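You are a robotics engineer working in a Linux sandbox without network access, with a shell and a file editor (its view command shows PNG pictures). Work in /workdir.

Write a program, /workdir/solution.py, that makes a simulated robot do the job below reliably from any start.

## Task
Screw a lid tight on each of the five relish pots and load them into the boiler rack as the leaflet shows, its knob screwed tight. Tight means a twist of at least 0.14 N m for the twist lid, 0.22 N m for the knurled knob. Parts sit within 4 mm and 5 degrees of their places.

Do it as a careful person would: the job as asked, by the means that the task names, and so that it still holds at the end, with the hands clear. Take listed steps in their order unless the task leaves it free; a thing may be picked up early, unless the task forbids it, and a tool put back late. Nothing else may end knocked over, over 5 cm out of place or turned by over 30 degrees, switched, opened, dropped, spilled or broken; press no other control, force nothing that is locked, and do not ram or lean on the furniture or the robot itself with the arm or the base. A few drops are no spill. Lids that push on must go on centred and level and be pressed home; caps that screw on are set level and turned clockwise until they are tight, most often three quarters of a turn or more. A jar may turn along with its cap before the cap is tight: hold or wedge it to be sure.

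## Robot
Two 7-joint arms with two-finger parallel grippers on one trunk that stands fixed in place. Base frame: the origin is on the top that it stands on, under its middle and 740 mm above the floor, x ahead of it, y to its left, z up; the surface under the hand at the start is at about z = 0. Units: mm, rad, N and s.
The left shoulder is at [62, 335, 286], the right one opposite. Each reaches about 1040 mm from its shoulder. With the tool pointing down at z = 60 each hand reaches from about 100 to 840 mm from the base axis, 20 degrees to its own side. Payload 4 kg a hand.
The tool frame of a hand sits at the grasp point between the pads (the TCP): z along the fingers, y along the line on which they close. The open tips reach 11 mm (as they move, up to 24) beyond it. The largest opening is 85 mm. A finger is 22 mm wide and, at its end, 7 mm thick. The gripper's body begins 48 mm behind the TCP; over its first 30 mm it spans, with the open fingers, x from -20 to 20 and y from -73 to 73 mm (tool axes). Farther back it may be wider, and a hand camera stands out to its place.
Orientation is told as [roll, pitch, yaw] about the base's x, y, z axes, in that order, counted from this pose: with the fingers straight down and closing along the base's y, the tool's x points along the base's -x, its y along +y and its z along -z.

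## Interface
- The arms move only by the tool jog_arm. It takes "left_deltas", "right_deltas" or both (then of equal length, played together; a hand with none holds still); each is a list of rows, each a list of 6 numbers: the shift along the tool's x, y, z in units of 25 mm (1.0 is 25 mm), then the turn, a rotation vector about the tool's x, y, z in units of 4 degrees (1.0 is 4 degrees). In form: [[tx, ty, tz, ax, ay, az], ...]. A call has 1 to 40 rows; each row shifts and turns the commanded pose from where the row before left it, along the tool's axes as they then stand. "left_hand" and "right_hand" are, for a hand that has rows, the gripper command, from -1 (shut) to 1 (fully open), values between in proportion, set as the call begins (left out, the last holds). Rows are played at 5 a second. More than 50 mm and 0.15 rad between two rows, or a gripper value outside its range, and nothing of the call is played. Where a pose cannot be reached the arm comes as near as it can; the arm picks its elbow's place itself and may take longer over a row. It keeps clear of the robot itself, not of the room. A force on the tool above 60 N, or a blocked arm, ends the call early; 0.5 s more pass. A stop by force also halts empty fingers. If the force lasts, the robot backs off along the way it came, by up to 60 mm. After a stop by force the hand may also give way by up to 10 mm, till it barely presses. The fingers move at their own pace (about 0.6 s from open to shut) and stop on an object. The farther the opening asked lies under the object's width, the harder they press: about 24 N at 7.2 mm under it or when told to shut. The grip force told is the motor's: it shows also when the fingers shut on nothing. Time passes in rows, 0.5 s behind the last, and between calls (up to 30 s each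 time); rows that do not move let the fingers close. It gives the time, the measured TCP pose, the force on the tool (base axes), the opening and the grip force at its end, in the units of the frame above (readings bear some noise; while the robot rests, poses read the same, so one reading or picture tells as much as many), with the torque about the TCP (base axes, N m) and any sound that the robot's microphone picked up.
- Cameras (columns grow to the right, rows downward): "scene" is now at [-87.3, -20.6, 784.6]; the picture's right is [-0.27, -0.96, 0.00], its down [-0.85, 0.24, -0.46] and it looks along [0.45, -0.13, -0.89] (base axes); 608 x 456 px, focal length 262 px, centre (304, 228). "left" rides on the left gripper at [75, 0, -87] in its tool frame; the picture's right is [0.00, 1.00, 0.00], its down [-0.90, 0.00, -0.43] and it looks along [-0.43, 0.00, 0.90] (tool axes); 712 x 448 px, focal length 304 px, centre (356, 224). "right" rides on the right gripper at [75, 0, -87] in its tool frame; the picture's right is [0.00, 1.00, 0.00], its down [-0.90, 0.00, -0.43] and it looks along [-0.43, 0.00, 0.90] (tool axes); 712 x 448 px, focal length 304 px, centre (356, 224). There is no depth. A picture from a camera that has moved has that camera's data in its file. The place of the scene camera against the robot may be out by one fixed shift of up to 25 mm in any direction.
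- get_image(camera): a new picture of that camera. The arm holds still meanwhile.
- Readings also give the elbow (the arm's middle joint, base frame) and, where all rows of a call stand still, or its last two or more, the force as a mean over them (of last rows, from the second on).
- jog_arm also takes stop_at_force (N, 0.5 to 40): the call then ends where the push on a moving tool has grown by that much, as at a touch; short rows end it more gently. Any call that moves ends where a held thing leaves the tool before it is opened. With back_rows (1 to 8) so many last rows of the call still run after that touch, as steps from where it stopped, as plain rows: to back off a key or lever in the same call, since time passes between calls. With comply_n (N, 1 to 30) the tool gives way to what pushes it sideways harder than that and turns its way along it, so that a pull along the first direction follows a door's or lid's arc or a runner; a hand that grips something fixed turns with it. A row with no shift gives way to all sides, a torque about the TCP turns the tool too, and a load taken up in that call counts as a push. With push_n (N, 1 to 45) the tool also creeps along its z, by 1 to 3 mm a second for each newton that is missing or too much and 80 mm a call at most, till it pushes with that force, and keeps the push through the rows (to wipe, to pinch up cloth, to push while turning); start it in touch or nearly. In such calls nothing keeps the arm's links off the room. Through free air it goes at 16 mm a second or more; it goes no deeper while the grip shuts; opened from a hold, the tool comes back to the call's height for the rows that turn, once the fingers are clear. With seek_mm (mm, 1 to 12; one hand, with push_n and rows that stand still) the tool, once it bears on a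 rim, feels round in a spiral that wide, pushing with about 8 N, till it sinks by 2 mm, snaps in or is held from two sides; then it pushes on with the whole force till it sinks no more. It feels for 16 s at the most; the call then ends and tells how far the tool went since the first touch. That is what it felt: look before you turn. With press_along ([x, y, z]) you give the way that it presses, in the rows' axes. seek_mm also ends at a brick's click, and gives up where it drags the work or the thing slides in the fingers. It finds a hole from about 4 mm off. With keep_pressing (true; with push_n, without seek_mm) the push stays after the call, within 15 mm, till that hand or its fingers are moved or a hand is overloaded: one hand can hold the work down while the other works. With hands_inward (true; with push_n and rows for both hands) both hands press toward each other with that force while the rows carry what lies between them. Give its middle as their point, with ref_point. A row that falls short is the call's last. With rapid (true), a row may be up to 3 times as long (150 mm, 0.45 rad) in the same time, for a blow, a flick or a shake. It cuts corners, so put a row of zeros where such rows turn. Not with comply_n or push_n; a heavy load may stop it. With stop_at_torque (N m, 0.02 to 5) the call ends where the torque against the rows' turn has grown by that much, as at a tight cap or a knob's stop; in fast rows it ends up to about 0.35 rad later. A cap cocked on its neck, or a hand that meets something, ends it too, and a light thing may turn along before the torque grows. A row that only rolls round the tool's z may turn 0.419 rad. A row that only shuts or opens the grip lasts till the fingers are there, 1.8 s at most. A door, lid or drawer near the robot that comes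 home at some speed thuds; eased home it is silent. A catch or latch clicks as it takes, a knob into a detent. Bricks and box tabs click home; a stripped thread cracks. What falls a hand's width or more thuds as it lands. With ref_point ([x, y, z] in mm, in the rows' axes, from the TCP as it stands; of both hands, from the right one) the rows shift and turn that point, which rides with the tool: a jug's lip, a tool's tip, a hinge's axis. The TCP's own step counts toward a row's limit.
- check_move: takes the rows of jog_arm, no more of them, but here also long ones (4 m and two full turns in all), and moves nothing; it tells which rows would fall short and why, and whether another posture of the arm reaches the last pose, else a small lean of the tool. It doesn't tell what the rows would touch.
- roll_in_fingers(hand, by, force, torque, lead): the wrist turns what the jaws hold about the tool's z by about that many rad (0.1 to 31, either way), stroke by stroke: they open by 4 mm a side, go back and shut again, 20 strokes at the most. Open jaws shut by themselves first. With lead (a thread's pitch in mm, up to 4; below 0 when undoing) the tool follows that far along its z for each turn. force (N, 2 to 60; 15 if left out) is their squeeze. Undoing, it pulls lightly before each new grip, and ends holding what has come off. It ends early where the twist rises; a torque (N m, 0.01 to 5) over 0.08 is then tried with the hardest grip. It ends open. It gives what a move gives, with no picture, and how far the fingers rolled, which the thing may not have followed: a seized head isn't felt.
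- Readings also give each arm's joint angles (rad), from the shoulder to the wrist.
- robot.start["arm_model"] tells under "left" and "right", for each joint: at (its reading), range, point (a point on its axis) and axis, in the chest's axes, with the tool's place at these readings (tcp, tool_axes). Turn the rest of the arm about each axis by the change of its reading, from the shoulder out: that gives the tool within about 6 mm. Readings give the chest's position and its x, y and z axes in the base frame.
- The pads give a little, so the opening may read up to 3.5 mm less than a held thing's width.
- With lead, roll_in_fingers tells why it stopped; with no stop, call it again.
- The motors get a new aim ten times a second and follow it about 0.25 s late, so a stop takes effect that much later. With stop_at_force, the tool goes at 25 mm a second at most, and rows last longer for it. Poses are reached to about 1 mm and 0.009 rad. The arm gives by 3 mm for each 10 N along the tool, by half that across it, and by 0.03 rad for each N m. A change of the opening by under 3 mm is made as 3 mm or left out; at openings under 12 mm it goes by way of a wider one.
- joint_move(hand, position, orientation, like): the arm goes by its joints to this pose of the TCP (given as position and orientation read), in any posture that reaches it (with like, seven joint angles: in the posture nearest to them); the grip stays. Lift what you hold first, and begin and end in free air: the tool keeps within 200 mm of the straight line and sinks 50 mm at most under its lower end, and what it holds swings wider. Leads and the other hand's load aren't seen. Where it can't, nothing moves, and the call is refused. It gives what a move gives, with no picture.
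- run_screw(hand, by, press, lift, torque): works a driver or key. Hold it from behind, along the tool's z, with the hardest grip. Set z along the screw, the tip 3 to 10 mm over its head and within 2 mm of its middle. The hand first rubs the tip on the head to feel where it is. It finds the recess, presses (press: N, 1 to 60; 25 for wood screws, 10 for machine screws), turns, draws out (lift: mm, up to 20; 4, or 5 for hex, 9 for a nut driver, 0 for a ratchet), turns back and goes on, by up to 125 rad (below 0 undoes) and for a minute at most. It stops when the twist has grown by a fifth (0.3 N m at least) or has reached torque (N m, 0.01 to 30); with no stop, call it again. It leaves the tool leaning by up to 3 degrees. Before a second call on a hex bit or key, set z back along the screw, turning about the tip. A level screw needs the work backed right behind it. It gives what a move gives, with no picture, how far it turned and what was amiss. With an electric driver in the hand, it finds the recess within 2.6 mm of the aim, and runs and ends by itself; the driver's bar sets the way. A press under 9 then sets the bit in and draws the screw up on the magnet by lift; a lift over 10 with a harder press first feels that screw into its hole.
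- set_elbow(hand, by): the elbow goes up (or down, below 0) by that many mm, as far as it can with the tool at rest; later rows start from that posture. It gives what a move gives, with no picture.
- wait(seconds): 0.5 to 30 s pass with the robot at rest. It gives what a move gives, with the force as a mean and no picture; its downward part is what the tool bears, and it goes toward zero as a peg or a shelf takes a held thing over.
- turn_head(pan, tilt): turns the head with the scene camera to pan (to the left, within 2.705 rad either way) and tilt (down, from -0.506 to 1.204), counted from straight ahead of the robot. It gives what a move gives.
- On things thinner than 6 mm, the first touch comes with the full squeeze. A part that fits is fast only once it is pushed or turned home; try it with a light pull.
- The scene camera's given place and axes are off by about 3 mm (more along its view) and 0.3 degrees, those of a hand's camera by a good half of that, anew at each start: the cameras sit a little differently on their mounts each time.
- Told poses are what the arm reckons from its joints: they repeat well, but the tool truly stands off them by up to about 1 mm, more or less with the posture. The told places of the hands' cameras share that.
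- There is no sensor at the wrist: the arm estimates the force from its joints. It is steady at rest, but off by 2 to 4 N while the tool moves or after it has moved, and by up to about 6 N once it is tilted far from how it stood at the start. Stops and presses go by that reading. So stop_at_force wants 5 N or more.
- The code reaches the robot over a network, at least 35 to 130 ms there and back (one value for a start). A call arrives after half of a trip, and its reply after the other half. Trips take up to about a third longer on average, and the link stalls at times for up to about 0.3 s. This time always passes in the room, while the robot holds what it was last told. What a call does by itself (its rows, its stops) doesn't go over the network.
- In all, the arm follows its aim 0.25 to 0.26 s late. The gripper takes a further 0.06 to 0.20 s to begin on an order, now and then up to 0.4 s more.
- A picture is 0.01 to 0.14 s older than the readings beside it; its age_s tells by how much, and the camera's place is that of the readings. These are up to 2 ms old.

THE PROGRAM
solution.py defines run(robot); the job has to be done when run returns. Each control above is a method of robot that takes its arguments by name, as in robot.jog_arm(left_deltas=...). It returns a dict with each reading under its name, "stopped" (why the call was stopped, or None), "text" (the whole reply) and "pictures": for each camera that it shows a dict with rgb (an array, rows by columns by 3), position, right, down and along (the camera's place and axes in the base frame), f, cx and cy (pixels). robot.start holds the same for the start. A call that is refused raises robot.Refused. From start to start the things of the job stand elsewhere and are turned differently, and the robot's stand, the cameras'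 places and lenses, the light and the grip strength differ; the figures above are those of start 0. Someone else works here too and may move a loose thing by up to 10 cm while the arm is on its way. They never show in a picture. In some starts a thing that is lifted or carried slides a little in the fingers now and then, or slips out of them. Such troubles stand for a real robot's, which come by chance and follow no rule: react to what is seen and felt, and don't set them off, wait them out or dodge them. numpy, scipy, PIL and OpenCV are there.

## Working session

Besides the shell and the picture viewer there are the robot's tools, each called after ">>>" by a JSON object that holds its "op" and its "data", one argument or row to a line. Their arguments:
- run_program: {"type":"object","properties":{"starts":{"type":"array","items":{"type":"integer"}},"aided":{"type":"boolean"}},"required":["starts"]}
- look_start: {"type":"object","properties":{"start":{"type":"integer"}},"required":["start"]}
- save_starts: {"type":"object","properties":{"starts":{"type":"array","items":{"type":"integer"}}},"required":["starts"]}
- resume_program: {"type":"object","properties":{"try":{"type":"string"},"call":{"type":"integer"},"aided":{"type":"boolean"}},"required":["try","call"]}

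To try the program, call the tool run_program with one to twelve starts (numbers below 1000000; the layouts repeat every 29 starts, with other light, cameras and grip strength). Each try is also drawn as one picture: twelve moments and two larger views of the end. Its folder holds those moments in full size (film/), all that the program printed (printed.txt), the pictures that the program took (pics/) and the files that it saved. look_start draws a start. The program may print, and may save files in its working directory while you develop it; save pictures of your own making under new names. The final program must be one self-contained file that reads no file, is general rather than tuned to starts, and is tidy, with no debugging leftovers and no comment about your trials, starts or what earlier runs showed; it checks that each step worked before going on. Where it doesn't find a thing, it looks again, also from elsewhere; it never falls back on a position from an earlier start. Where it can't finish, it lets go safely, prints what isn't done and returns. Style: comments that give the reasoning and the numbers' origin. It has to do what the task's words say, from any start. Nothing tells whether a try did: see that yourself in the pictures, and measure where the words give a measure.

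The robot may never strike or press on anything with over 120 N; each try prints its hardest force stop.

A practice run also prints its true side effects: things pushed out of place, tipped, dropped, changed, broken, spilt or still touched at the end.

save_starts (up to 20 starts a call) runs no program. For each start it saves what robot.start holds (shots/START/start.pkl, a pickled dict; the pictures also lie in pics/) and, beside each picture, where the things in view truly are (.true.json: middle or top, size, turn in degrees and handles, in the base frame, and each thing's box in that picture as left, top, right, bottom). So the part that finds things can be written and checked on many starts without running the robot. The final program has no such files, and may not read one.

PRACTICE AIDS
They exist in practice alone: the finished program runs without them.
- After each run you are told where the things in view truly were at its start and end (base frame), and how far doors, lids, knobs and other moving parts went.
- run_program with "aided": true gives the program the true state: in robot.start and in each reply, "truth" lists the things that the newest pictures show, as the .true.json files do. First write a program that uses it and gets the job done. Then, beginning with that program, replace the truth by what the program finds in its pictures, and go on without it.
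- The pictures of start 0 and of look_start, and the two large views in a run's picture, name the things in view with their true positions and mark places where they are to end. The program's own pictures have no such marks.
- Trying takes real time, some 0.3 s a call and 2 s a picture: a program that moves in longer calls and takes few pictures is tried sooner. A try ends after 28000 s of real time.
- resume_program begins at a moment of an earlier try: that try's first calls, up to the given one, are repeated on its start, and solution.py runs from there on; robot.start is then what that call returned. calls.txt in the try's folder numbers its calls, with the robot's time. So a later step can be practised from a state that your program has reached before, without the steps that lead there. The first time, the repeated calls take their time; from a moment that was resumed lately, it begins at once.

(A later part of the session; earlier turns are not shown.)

View /workdir/v/a.png

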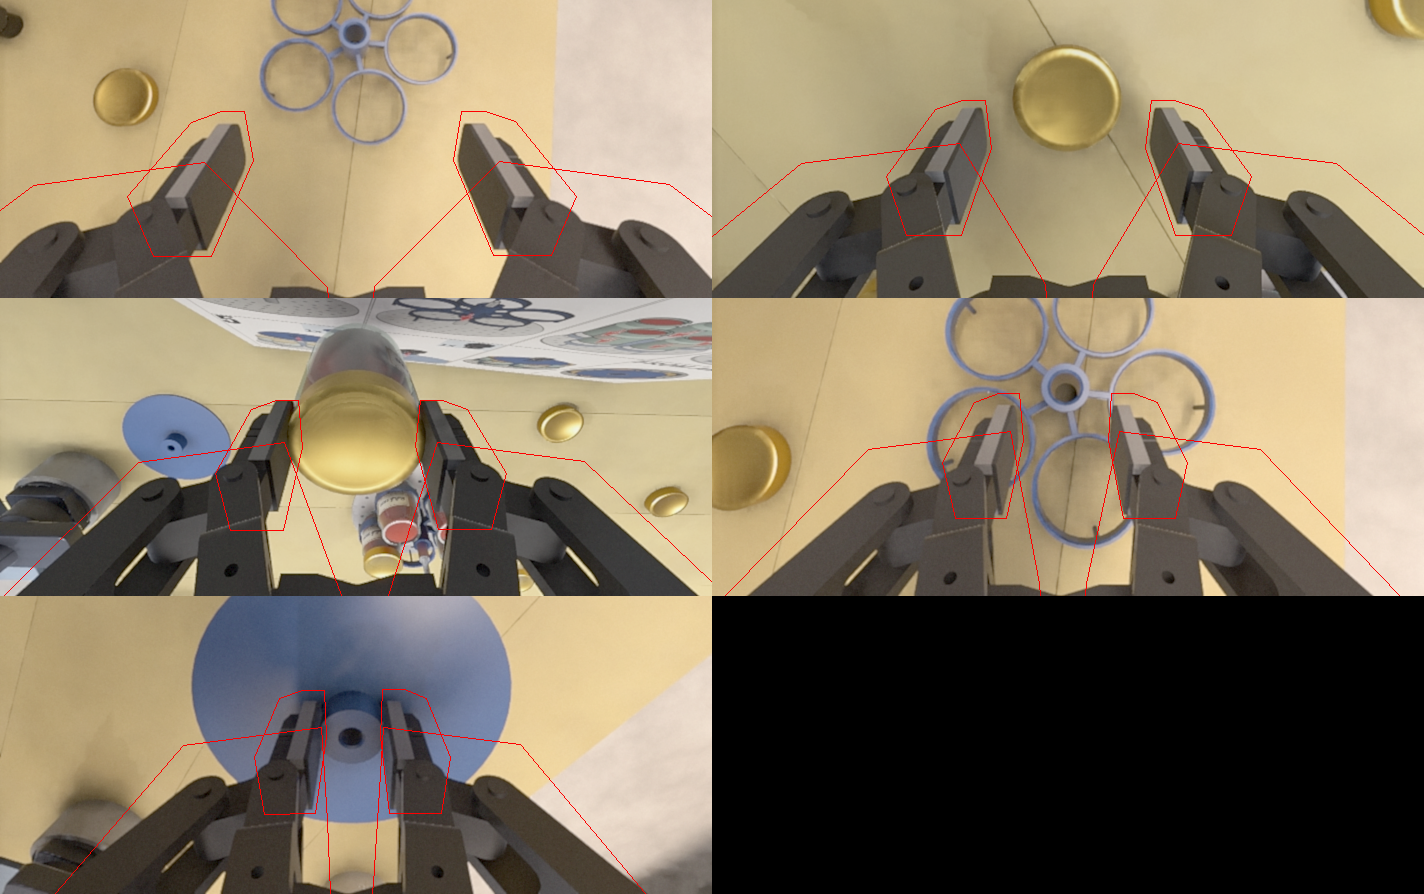

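```bash
cd /workdir; ls; ls src dev; cat mk.sh; cat src/1_model.py
```

```text
dev
lay.py
mk.sh
pics
runs
shots
solution.py
src
start0
v
dev:
b1.py
base0.py
col.py
dbg.py
ds.py
fing.py
fm.py
ikfit.py
kin0.py
lg.py
lidrel.py
mock.py
pm.sh
res_truth.py
sheet.py
tab.py
tables.json
top.py
vis.py
z.py

src:
1_model.py
2_truth.py
3_room.py
4_job.py
9_dev.py
#!/bin/bash
# mk.sh truth|dev|final
cd /workdir
case $1 in
 truth) cat src/1_model.py src/2_truth.py src/3_room.py src/4_job.py src/9_dev.py > solution.py;;
 dev) cat src/1_model.py src/2_eyes.py src/3_room.py src/4_job.py src/9_dev.py > solution.py;;
 final) cat src/1_model.py src/2_eyes.py src/3_room.py src/4_job.py > solution.py;;
esac
python -c "import solution"
"""Load the boiler rack in the leaflet's order: divider, pots, lids, clamp disc, knob.

Lengths are in mm, angles in rad, and places in the base frame, with the table at z = 0.
The parts' sizes were measured in close pictures and with the fingers' opening.
"""
import heapq
from collections import Counter
from dataclasses import dataclass
from functools import lru_cache
from itertools import islice, pairwise, product
from math import acos, atan2, cos, pi, radians, sin, sqrt

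import cv2
import numpy as np
from scipy.optimize import least_squares
from scipy.spatial.transform import Rotation

UP = np.array([0.0, 0.0, 1.0])


class Trouble(Exception):
    """A step did not go as it should; the message says how."""


def heading(angle):
    return np.array([cos(angle), sin(angle), 0.0])


def wrap(angle, period=2 * pi):
    return (angle + period / 2) % period - period / 2


def apart(a, b):
    """Distance between two places as seen from above."""
    return float(np.hypot(a[0] - b[0], a[1] - b[1]))


def circle(radius, z, count):
    angles = np.arange(count) * 2 * pi / count
    return np.column_stack([radius * np.cos(angles), radius * np.sin(angles), np.full(count, z)])


# ---------------------------------------------------------------------------- the parts

@dataclass(frozen=True)
class Kind:
    name: str
    count: int
    solids: tuple        # stacked cylinders (radius, top) that enclose it
    width: float = 0.0   # what the opening reads when it is held
    tips: float = 0.0    # height of the fingertips over its foot when it is held

    @property
    def radius(self):
        return self.solids[0][0]

    @property
    def height(self):
        return self.solids[-1][1]


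RACK = Kind("rack", 1, ((94, 4), (7, 103)))
# Taken by the hub, with the tips clear of the rings and the palm clear of the rack's stud.
DIVIDER = Kind("divider", 1, ((88, 29), (12.5, 52)), width=24, tips=33)
# Taken by the body, which ends 50 up, with the tips over the divider's rings.
POT = Kind("pot", 5, ((27, 68),), width=54, tips=33)
# The fingers thicken 5 mm over their tips; held so high, they pass over the neighbouring lids.
LID = Kind("lid", 5, ((26.5, 11),), width=52, tips=3.5)
DISC = Kind("disc", 1, ((69.5, 3), (13, 18)), width=26, tips=5)
KNOB = Kind("knob", 1, ((18, 33),), width=36, tips=15)
KINDS = (RACK, DIVIDER, POT, LID, DISC, KNOB)
# A pot with its lid on is taken by the lid, with the tips just over the glass's shoulder.
CLOSED_POT = Kind("closed pot", 5, ((27, 70.3),), width=52, tips=53)

FIFTH = 2 * pi / 5
RING_ORBIT = 56.0              # from the divider's hub to the middle of a ring
RING_TO_HOLES = radians(-18)   # the leaflet shows the rings so far from the rack's straight rows of holes
PLATE_TOP, POST_TOP, STUD_TOP = 4.0, 75.0, 103.0
LID_STARTS, LID_HOME = 66.3, 63.3   # a lid's foot where its thread begins, and half a turn later
KNOB_STARTS, KNOB_HOME = 100.7, 93.0   # the same for the knob, which takes six turns
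KNOB_PITCH = 1.25                   # M8


@dataclass(eq=False)
class Thing:
    kind: Kind
    foot: np.ndarray     # the middle of its underside
    angle: float = 0.0   # towards a ring (divider) or along a straight row of holes (rack)
    blur: float = 0.0    # how far off its place may be

    def ring(self, index):
        return self.foot + RING_ORBIT * heading(self.angle + index * FIFTH)


# ---------------------------------------------------------------------------- the arms

# From the robot's arm model: the shoulder, the three lengths from there to the TCP, and the
# distances from shoulder to wrist that the elbow's range leaves, less a margin.
SHOULDER = np.array([60.0, 330.0, 286.0])
UPPER_ARM, FOREARM, HAND = 421.0, 314.0, 310.0
NEAREST, FARTHEST = 255.0, 722.0
WIDE_OPEN = 85.0
PAD_HALF_WIDTH = 11.0


def tip_reach(opening):
    """How far the fingertips lie beyond the TCP: they swing on 57 mm links, from 11 to 24."""
    return 10.7 + 0.96 * (sqrt(57.15 ** 2 - (opening / 2 - 4.9) ** 2) - 43)


@dataclass(frozen=True)
class Pose:
    """A tool pose whose fingers close level, so that a held thing stays upright.

    yaw is the heading of the camera's side; with lean the fingers point that way.
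    """
    at: np.ndarray
    yaw: float
    lean: float = 0.0

    @property
    def axes(self):
        x = heading(self.yaw) * cos(self.lean) + UP * sin(self.lean)
        z = heading(self.yaw) * sin(self.lean) - UP * cos(self.lean)
        return np.column_stack([x, heading(self.yaw - pi / 2), z])

    def moved(self, shift):
        return Pose(self.at + shift, self.yaw, self.lean)

    def raised(self, by):
        return self.moved(UP * by)

    def level(self, z):
        return self.raised(z - self.at[2])

    def back(self, by):
        return self.moved(-by * self.axes[:, 2])


def holding(kind, foot, yaw, lean):
    """The pose in which the pads' middle line, 10 mm behind the tips, crosses the thing's axis."""
    crossing = foot + UP * (kind.tips + PAD_HALF_WIDTH * abs(sin(lean)) + 10 * cos(lean))
    return Pose(crossing, yaw, lean).back(tip_reach(kind.width) - 10)


def line(start, end, step=40.0):
    """Poses along a straight move, within a row's limits of 50 mm and 0.15 rad."""
    shift, turn, tilt = end.at - start.at, wrap(end.yaw - start.yaw), end.lean - start.lean
    count = int(max(np.linalg.norm(shift) / step, np.hypot(turn, tilt) / 0.125)) + 1
    return [Pose(start.at + shift * s, start.yaw + turn * s, start.lean + tilt * s)
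            for s in np.arange(1, count + 1) / count]


@lru_cache
def hand_spheres(opening):
    """Spheres (x, y, z, radius) in tool axes that stand for the fingers, body, camera and wrist."""
    tip, face = tip_reach(opening), opening / 2
    half = [(x, face + 3.5, tip - back, 3.5) for x in (-8, 0, 8) for back in (3.5, 12, 22, 33)]
    half += [(x, face + 9, tip - back, 5) for x in (-3, 3) for back in (10, 20, 30, 40)]
    half += [(x, face + out, tip - back, 8) for x in (-8, 8) for out, back in ((12, 44), (26, 50))]
    half += [(x, y, z, 13) for x in (-8, 8) for y in (20, 40, 60) for z in (-60, -80)]
    half += [(x, y, -92, 20) for x in (50, 78) for y in (10, 30)]
    middle = [(0, 0, -60, 13), (0, 0, -105, 40)] + [(0, 0, z, 46) for z in (-150, -200, -250, -HAND)]
    return np.array(half + [(x, -y, z, r) for x, y, z, r in half] + middle, float)


@dataclass
class Load:
    thing: Thing
    offset: np.ndarray   # its foot in tool axes
    lean: float          # the tool's lean, with which it stands upright
    angle: float         # its angle less the tool's yaw


class Arm:
    def __init__(self, link, name):
        self.link, self.name = link, name
        self.side = 1 if name == "left" else -1
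        self.shoulder = SHOULDER * [1, self.side, 1]
        self.load = None
        self.opening = self.opening_sent = WIDE_OPEN   # a new opening goes out with the next rows
        self.aim_at, self.aim_axes = self.at, self.axes

    def reading(self, name):
        return np.array(self.link.readings[f"{self.name}_{name}"], float)

    @property
    def at(self):
        return self.reading("position")

    @property
    def axes(self):
        return Rotation.from_euler("xyz", self.reading("orientation")).as_matrix() @ np.diag([-1.0, 1, -1])

    @property
    def width(self):
        return float(self.reading("grip_width"))

    @property
    def twist(self):
        """The torque on the tool about the vertical. Its offset is steady only while the arm rests."""
        return float(self.reading("ft_torque")[2])

    @property
    def pose(self):
        """The commanded pose. The last joint's reading tells which way round the wrist is wound."""
        x, y, z = self.aim_axes.T
        roughly = self.azimuth(self.aim_at) - 0.7 * self.side * self.reading("joint angles")[6]
        return Pose(self.aim_at, roughly + wrap(atan2(y[0], -y[1]) - roughly), atan2(x[2], -z[2]))

    def azimuth(self, place):
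        """The heading from the shoulder. With that yaw the last joint is in the middle of its range."""
        return atan2(place[1] - self.shoulder[1], place[0] - self.shoulder[0])

    def yaws(self, place, yaw, period, limit=radians(130)):
        """The yaws that differ from this by whole periods and twist the wrist within a limit, least first."""
        least = wrap(yaw - self.azimuth(place), period)
        twists = sorted(least + period * np.arange(-2, 3), key=abs)
        return [self.azimuth(place) + twist for twist in twists if abs(twist) <= limit]

    def polar(self, pose):
        """A pose as seen from the shoulder: azimuth, distance, height, twist and lean."""
        azimuth = self.azimuth(pose.at)
        return np.array([azimuth, apart(pose.at, self.shoulder), pose.at[2], pose.yaw - azimuth, pose.lean])

    def cartesian(self, corner):
        azimuth, distance, z, twist, lean = corner
        return Pose(self.shoulder + distance * heading(azimuth), azimuth + twist, lean).level(z)

    def sweep(self, corners, step):
        """Poses that run evenly between polar corners: they stay in reach and within the wrist's stops."""
        poses = [self.cartesian(corners[0])]
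        for a, b in zip(corners, corners[1:]):
            pieces = int(max(abs(b[0] - a[0]) / 0.3, abs(b[3] - a[3]) / 1.2)) + 1
            for corner in np.linspace(a, b, pieces + 1)[1:]:
                poses += line(poses[-1], self.cartesian(corner), step)
        return poses

    def joints(self, pose):
        """Elbow and wrist with the elbow straight up, or None if the pose is out of reach."""
        along = pose.axes[:, 2]
        wrist = pose.at - HAND * along
        span = np.linalg.norm(wrist - self.shoulder)
        if not NEAREST < span < FARTHEST or apart(wrist, self.shoulder) < 120:
            return None
        out = (wrist - self.shoulder) / span
        up = (UP - out * out[2]) / sqrt(1 - out[2] ** 2)
        ahead = (span ** 2 + UPPER_ARM ** 2 - FOREARM ** 2) / (2 * span)
        elbow = self.shoulder + out * ahead + up * sqrt(UPPER_ARM ** 2 - ahead ** 2)
        # The wrist bends by 2.04 rad at most.
        return (elbow, wrist) if (wrist - elbow) @ along > FOREARM * cos(1.98) else None

    def spheres(self, pose, opening, load=None):
        """Spheres for the hand with its load and for the arm, or None if out of reach."""
        joints = self.joints(pose)
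        if joints is None:
            return None
        hand = hand_spheres(opening).copy()
        hand[:, :3] = pose.at + hand[:, :3] @ pose.axes.T
        if load:
            foot = pose.at + pose.axes @ load.offset
            radius, top = load.thing.kind.solids[0]
            rim = [circle(r - 3, z, int(r / 3)) for r in np.arange(radius, 10, -20) for z in (3, top)]
            rim = foot + np.vstack(rim)
            hand = np.vstack([hand, np.column_stack([rim, np.full(len(rim), 3)])])
        elbow, wrist = joints
        links = np.vstack([np.linspace((self.shoulder + elbow) / 2, elbow, 5), np.linspace(elbow, wrist, 7)])
        return hand, np.column_stack([links, np.full(len(links), 46)])

    def pose_for(self, foot, yaw):
        """The pose that puts the load's foot there."""
        pose = Pose(foot, yaw, self.load.lean)
        return pose.moved(-pose.axes @ self.load.offset)

    def load_foot(self):
        return self.at + self.axes @ self.load.offset

    def rows(self, poses):
        at, axes, rows = self.aim_at, self.aim_axes, []
        for pose in poses:
            turn = Rotation.from_matrix(axes.T @ pose.axes).as_rotvec(degrees=True)
            rows.append([*(axes.T @ (pose.at - at) / 25), *(turn / 4)])
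            at, axes = pose.at, pose.axes
        return np.array(rows).tolist()

    def play(self, rows, **options):
        """Play rows and keep track of the commanded pose. Returns why it stopped, or None."""
        if self.opening != self.opening_sent:
            options[f"{self.name}_hand"] = 2 * self.opening / WIDE_OPEN - 1
        stopped = self.link.call("jog_arm", **{f"{self.name}_deltas": rows}, **options)["stopped"]
        self.opening_sent = self.opening
        for row in np.array(rows):
            self.aim_at = self.aim_at + self.aim_axes @ row[:3] * 25
            self.aim_axes = self.aim_axes @ Rotation.from_rotvec(row[3:] * 4, degrees=True).as_matrix()
        # The tool scatters by half a mm round its aim, so a reading corrects the reckoned aim
        # only in part. After a stop or a larger miss the reading is all there is to go by.
        miss = Rotation.from_matrix(self.aim_axes.T @ self.axes).as_rotvec()
        lost = stopped or np.linalg.norm(self.at - self.aim_at) > 2 or np.linalg.norm(miss) > 0.02
        trust = 1.0 if lost else 0.3
        self.aim_at = self.aim_at + trust * (self.at - self.aim_at)
        self.aim_axes = self.aim_axes @ Rotation.from_rotvec(trust * miss).as_matrix()
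        return stopped

    def follow(self, poses):
        """Move through free air. Two rows of rest at the end let the next picture be still."""
        poses = poses + poses[-1:] * 2
        for first in range(0, len(poses), 40):
            stopped = self.play(self.rows(poses[first:first + 40]))
            if stopped:
                raise Trouble(f"the {self.name} arm {stopped}")

    def go(self, *corners, step=30.0, within=4.0):
        """Move in straight lines, and correct until the tool is within so many mm of the last pose."""
        goal = corners[-1]
        for _ in range(4):
            self.follow([pose for a, b in zip((self.pose, *corners), corners) for pose in line(a, b, step)])
            if np.linalg.norm(self.at - goal.at) < within:
                return
            corners = [goal]
        if np.linalg.norm(self.at - goal.at) > 4:
            raise Trouble(f"the {self.name} hand did not get to its aim")

    def feel(self, pose, step=2.0):
        """Move until something is touched; 7 N is over the 4 N that the estimate may be off."""
        step = max(step, np.linalg.norm(pose.at - self.aim_at) / 38)
        return bool(self.play(self.rows(line(self.pose, pose, step)), stop_at_force=7))

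    def spin(self, angle, per_row, **options):
        """Turn clockwise, as seen from above, about the tool's own axis."""
        count = int(np.ceil(abs(angle) / per_row))
        return self.play([[0, 0, 0, 0, 0, float(np.degrees(angle)) / count / 4]] * count, **options)

    def press(self, force, **options):
        """Push straight down on the spot."""
        return self.play([[0] * 6] * 5, push_n=force, press_along=(-self.aim_axes[2]).tolist(), **options)

    def grip(self, opening):
        self.opening = opening
        self.play([[0] * 6] * 2)

    def can_follow(self, poses):
        """Ask the robot, which also knows its own body and its present posture."""
        rows = self.rows(poses[:-1][::len(poses) // 39 + 1] + poses[-1:])
        return "every row is in reach" in self.link.call("check_move", **{f"{self.name}_deltas": rows})["text"]

    def lift_elbow(self):
        """Jogging lets the elbow stray sideways, towards the wall or the mast: bring it back up."""
        joints = self.joints(self.pose)
        if joints and np.linalg.norm(self.reading("elbow") - joints[0]) > 90:
            self.link.call("set_elbow", hand=self.name, by=300)
            self.aim_at, self.aim_axes = self.at, self.axes

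    def unwind(self, pose):
        """Go by the joints to an upright pose, with the elbow up and the wrist untwisted."""
        elbow, wrist = self.joints(pose)
        upper, fore = (elbow - self.shoulder) / UPPER_ARM, (wrist - elbow) / FOREARM
        raised, bent = atan2(upper @ heading(pose.yaw), upper[2]), acos(upper @ fore)
        self.link.call("joint_move", hand=self.name, position=pose.at.tolist(),
                       orientation=[0, 0, wrap(pose.yaw + pi)],
                       like=[-self.side * pose.yaw, raised, 0, bent, 0, pi - raised - bent, 0])
        self.aim_at, self.aim_axes = self.at, self.axes


class Link:
    """The robot and its newest readings."""

    def __init__(self, robot):
        self.robot, self.readings = robot, robot.start

    def call(self, control, **arguments):
        try:
            reply = getattr(self.robot, control)(**arguments)
        except self.robot.Refused as refusal:
            raise Trouble(f"{control} was refused: {refusal}") from refusal
        if "left_position" in reply:
            self.readings = reply
        return reply
```

```bash
cd /workdir; cat src/2_truth.py; cat src/3_room.py
```

```text
NAMES={'boiler rack':RACK,'ring divider':DIVIDER,'relish pot':POT,'twist lid':LID,'clamp disc':DISC,'knurled knob':KNOB}
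def true_things(truth):
    out=[]
    for t in truth:
        if t['name'] in NAMES:
            k=NAMES[t['name']]; foot=np.array([*t['centre'][:2],t['foot_top_z'][0]],float); a=radians(t['yaw'])
            if k is DIVIDER: a-=pi/2; foot-=6.3*heading(a)
            out.append(Thing(k,foot,a)); out[-1].tilt=t['tilt']
    return out
class Table:
    def __init__(s,lo,hi):
        s.lo,s.hi=lo,hi
        s.edges=[(heading(0),hi[0]),(heading(pi/2),hi[1]),(heading(pi),-lo[0]),(heading(-pi/2),-lo[1])]
    def grid(s,step,margin):
        return np.array([(x,y,0.) for x in np.arange(s.lo[0]+margin,s.hi[0]-margin,step) for y in np.arange(s.lo[1]+margin,s.hi[1]-margin,step)])
@dataclass
class Leaflet:
    front: np.ndarray
    back: np.ndarray
    def distance(self,P):
        d=P-self.front; behind=d@self.back; side=np.abs(d@np.cross(UP,self.back))-210
        faces=np.stack([side,np.maximum(behind-193,d[:,2]*0.5-behind*0.866),d[:,2]-265])
        return np.maximum(faces.max(0),np.linalg.norm(np.maximum(faces[:2],0),axis=0)*(faces[:2].max(0)>0)-1e9*(faces[:2].max(0)<=0))
class Eyes:
    def __init__(s,link,room): s.link,s.room=link,room
    def shot(s,cam):
        o=s.link.call('get_image',camera=cam); p=dict(o['pictures'][cam]); p['truth']=o['truth']; return p
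    def from_head(s,pan,tilt):
        s.link.call('turn_head',pan=pan,tilt=tilt); return s.shot('scene')
    def from_hand(s,arm): return s.shot(arm.name)
    def map_room(s,pics):
        X,Y=np.meshgrid(np.arange(-500,1400,10.),np.arange(-1000,1000,10.),indexing='ij'); P=np.stack([X,Y,0*X],-1); m=np.zeros(X.shape)
        for c in pics:
            d=P-np.array(c['position']); z=np.maximum(d@np.array(c['along']),1)
            u=(c['cx']+c['f']*(d@np.array(c['right']))/z).astype('f4'); v=(c['cy']+c['f']*(d@np.array(c['down']))/z).astype('f4')
            im=cv2.remap(np.ascontiguousarray(c['rgb']),u,v,cv2.INTER_LINEAR).astype(float)+1
            m+=(im[...,2]/im[...,1]<0.8)&(im[...,0]/im[...,1]<1.28)&(im[...,1]>80)
            for t in c['truth']:
                if t['name']=='leaflet' and t['size'][0]==420 and np.hypot(*t['centre'][:2])<750 and t['centre'][0]>300:
                    b=heading(radians(t['yaw'])+pi/2); s.room.leaflet=Leaflet(np.array([*t['centre'][:2],0])-96*b,b)
            s.update(c)
        m=cv2.morphologyEx((m>0).astype('u1'),cv2.MORPH_OPEN,np.ones((5,5)))
        n,lab,st,_=cv2.connectedComponentsWithStats(m); k=1+np.argmax(st[1:,4]); m=lab==k
        xs=X[:,0][m.sum(1)>20]; ys=Y[0][m.sum(0)>20]
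        s.room.table=Table((xs.min(),ys.min()),(xs.max(),ys.max())); print('table',s.room.table.lo,s.room.table.hi,s.room.leaflet)
    def update(s,pic):
        seen=[t for t in true_things(pic['truth']) if t.foot[2]<2]
        for t in seen:
            k=[o for o in s.room.known(t.kind) if apart(o.foot,t.foot)<30]
            if k: k[0].foot,k[0].angle=t.foot,t.angle
            else:
                s.room.loose.append(t)
                old=[o for o in s.room.known(t.kind) if all(apart(o.foot,q.foot)>30 for q in seen)]
                if len(s.room.known(t.kind,s.room.loose+s.room.loaded))>t.kind.count and old: s.room.loose.remove(min(old,key=lambda o:apart(o.foot,t.foot)))
    def near(s,pic,kind,foot,d):
        k=[t for t in true_things(pic['truth']) if t.kind is (POT if kind is CLOSED_POT else kind) and apart(t.foot,foot)<d]
        return min(k,key=lambda t:np.linalg.norm(t.foot-foot)) if k else None
    def measure(s,pic,thing):
        t=s.near(pic,thing.kind,thing.foot,25)
        if t and t.tilt<10: thing.foot,thing.angle=t.foot*[1,1,0],t.angle; return True
    def confirm(s,pic,thing): return s.near(pic,thing.kind,thing.foot,3) is not None
    def calibrate(s,*a): pass
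    def measure_load(s,pic,arm):
        t=s.near(pic,arm.load.thing.kind,arm.load_foot(),30)
        if not t: return False
        d=t.foot-arm.load_foot()
        print('LOAD',t.kind.name,d.round(1),'tilt',t.tilt,'ang',round(np.degrees(wrap(t.angle-arm.pose.yaw-arm.load.angle)),1))
        if np.linalg.norm(d)>1.8: arm.load.offset=arm.axes.T@(t.foot-arm.at)*[1,0,1]
        return t.tilt<4 and (d[2]>-4 or t.kind is not LID)
    def measure_rack(s,pic,rack,divider):
        t=s.near(pic,RACK,rack.foot,130)
        if t: rack.foot,rack.angle=t.foot,t.angle
        if divider:
            t=s.near(pic,DIVIDER,rack.foot,30)
            if t: divider.foot,divider.angle=rack.foot+UP*4,divider.angle+wrap(t.angle-divider.angle,FIFTH)
        return True
    def measure_pot(s,pic,pot):
        t=s.near(pic,POT,pot.foot,20)
        if t: pot.foot=t.foot
        return bool(t)

# ---------------------------------------------------------------------------- the room

# The head's mast as the hand cameras show it: a round foot, a plate over it and a pole that leans back.
MAST_FOOT = ((0, 0, 50, 42), (0, 0, 40, 92))
MAST = np.array([(x, y, 100, 15) for x in range(-96, 61, 12) for y in (-14, 14)]
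                + [(*point, 24) for point in np.linspace((0, 0, 120), (-130, 0, 760), 30)])


def cylinder_gap(spheres, cylinders):
    """The least gap between spheres and cylinders (x, y, radius, top) that stand on the table."""
    if not len(cylinders):
        return np.inf
    cylinders = np.asarray(cylinders, float)
    out = np.linalg.norm(spheres[:, None, :2] - cylinders[:, :2], axis=2) - cylinders[:, 2]
    over = spheres[:, None, 2] - cylinders[:, 3]
    gap = np.where((out > 0) & (over > 0), np.hypot(out, over), np.maximum(out, over))
    return (gap - spheres[:, 3:]).min()


def sphere_gap(a, b):
    return (np.linalg.norm(a[:, None, :3] - b[:, :3], axis=2) - a[:, 3:] - b[:, 3]).min()


class Room:
    """What is known of the surroundings, and the ways through them."""

    def __init__(self, arms):
        self.arms = arms
        self.table = self.leaflet = None
        self.loose = []    # things on the table, the rack among them
        self.loaded = []   # things in the rack
        self.parked = {}   # the spheres of each arm where it rests

    def rest(self, arm, pose, opening, load=None):
        """Note where this arm keeps still while the other one works."""
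        hand, links = arm.spheres(pose, opening, load)
        self.parked[arm] = np.vstack([hand[::3] + [0, 0, 0, 10], links])

    def known(self, kind, things=None):
        return [thing for thing in (self.loose if things is None else things) if thing.kind is kind]

    def gap(self, arm, poses, opening, load=None, ignore=()):
        """The least room that the arm has in these poses, with the other arm parked."""
        bodies = [arm.spheres(pose, opening, load) for pose in poses]
        if any(body is None for body in bodies):
            return -np.inf
        hand, links = (np.vstack(part) for part in zip(*bodies))
        whole = np.vstack([hand, links])
        parts = [(*thing.foot[:2], radius, thing.foot[2] + top)
                 for thing in self.loose + self.loaded
                 if thing not in ignore and not (load and thing is load.thing)
                 for radius, top in thing.kind.solids]
        bases = [(*other.shoulder[:2], 48, 335) for other in self.arms]
        mast = min(cylinder_gap(hand, MAST_FOOT), sphere_gap(whole, MAST))
        rough = [cylinder_gap(hand, bases)]
        rough += [sphere_gap(whole, spheres) for other, spheres in self.parked.items() if other is not arm]
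        if self.leaflet:
            rough.append((self.leaflet.distance(whole[:, :3]) - whole[:, 3]).min())
            rough.append(self.wall_gap(np.vstack([hand, links[links[:, 2] > 520]])))
        # The less well a thing's shape and place are known, the more is kept away from it.
        return min(cylinder_gap(hand, parts), mast - 5, min(rough) - 12)

    def wall_gap(self, spheres):
        """The wall stands at least 30 mm behind that edge of the table which lies behind the leaflet."""
        normal, limit = max(self.table.edges, key=lambda edge: edge[0] @ self.leaflet.back)
        return (limit + 30 - spheres[:, :3] @ normal - spheres[:, 3]).min()

    def exits(self, arm, pose, opening, load):
        """Polar corners over all the parts that the hand gets to from this pose in a straight line.

        It goes straight up, up and towards the shoulder, or up and back along the fingers.
        """
        least = min(self.gap(arm, [pose], opening, load), 4) - 4
        slants = [UP, UP - 0.4 * heading(arm.azimuth(pose.at))]
        slants += [UP - 0.6 * np.sign(pose.lean) * heading(pose.yaw)] if abs(pose.lean) > 0.1 else []
        for shift in [0 * UP] + [rise * slant for rise in (40, 80, 120, 180, 260) for slant in slants]:
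            if (self.overhead(arm, pose.moved(shift), opening, load)
                    and self.gap(arm, line(pose, pose.moved(shift), 15.0), opening, load) > least):
                yield arm.polar(pose.moved(shift))

    @staticmethod
    def overhead(arm, pose, opening, load):
        body = arm.spheres(pose, opening, load)
        return body is not None and (body[0][:, 2] - body[0][:, 3]).min() > STUD_TOP + 10

    def way(self, arm, goal, shunned=()):
        """The polar corners of a clear way to the goal, or None. shunned are ways not to take again.

        It crosses over all the parts, since they may have been moved. An A* search picks the
        crossing, with a wide margin if there is one.
        """
        opening = arm.load.thing.kind.width if arm.load else arm.opening
        first, last = arm.polar(arm.pose), arm.polar(goal)

        def gap(a, b):
            return self.gap(arm, arm.sweep([a, b], 25.0), opening, arm.load)

        def length(a, b):
            return np.linalg.norm((a - b) * [(a[1] + b[1]) / 2, 1, 1, 150, 300])

        starts, ends = (list(self.exits(arm, pose, opening, arm.load)) for pose in (arm.pose, goal))
        between = product(np.linspace(first[0], last[0], 3), (190, 330, 480, 640), (210, 320, 420),
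                          {first[3], 0, last[3]}, {first[4], last[4]})
        corners = starts + ends + [corner for corner in np.array(list(between))
                                   if self.overhead(arm, arm.cartesian(corner), opening, arm.load)]
        taken = {(tuple(a), tuple(b)) for way in shunned for a, b in zip(way[1:-2], way[2:-1])}
        rooms = [self.gap(arm, [arm.cartesian(corner)], opening, arm.load) for corner in corners]
        for margin in (15, 0, -8):
            usable = {index for index, room in enumerate(rooms) if room > margin}
            finals = usable & set(range(len(starts), len(starts + ends)))
            queue = [(0, length(first, corners[index]), [index]) for index in usable if index < len(starts)]
            heapq.heapify(queue)
            for _ in range(400 if finals else 0):
                while queue and queue[0][2][-1] not in usable:
                    heapq.heappop(queue)
                if not queue:
                    break
                _, cost, chain = heapq.heappop(queue)
                here = corners[chain[-1]]
                if len(chain) > 1:
                    before = corners[chain[-2]]
                    if (tuple(before), tuple(here)) in taken or gap(before, here) <= margin:
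                        continue
                if chain[-1] in finals:
                    return [first, *(corners[index] for index in chain), last]
                usable.remove(chain[-1])
                for index in usable:
                    further = cost + length(here, corners[index]) + 40
                    heapq.heappush(queue, (further + 1.5 * length(corners[index], last), further, chain + [index]))
        return None

    def free_places(self, thing):
        """Places on the table with room round them for the thing and a hand, and how much room."""
        places = self.table.grid(25, margin=thing.kind.radius + 30)
        others = [(*other.foot[:2], other.kind.radius) for other in self.loose if other is not thing]
        others = np.array(others + [(*arm.shoulder[:2], 48) for arm in self.arms] + [(10, 0, 65)])
        room = (np.linalg.norm(places[:, None, :2] - others[:, :2], axis=2) - others[:, 2]).min(axis=1)
        room = np.minimum(room, self.leaflet.distance(places)) - thing.kind.radius
        return [(place, space) for place, space in zip(places, room) if space > 20]
```

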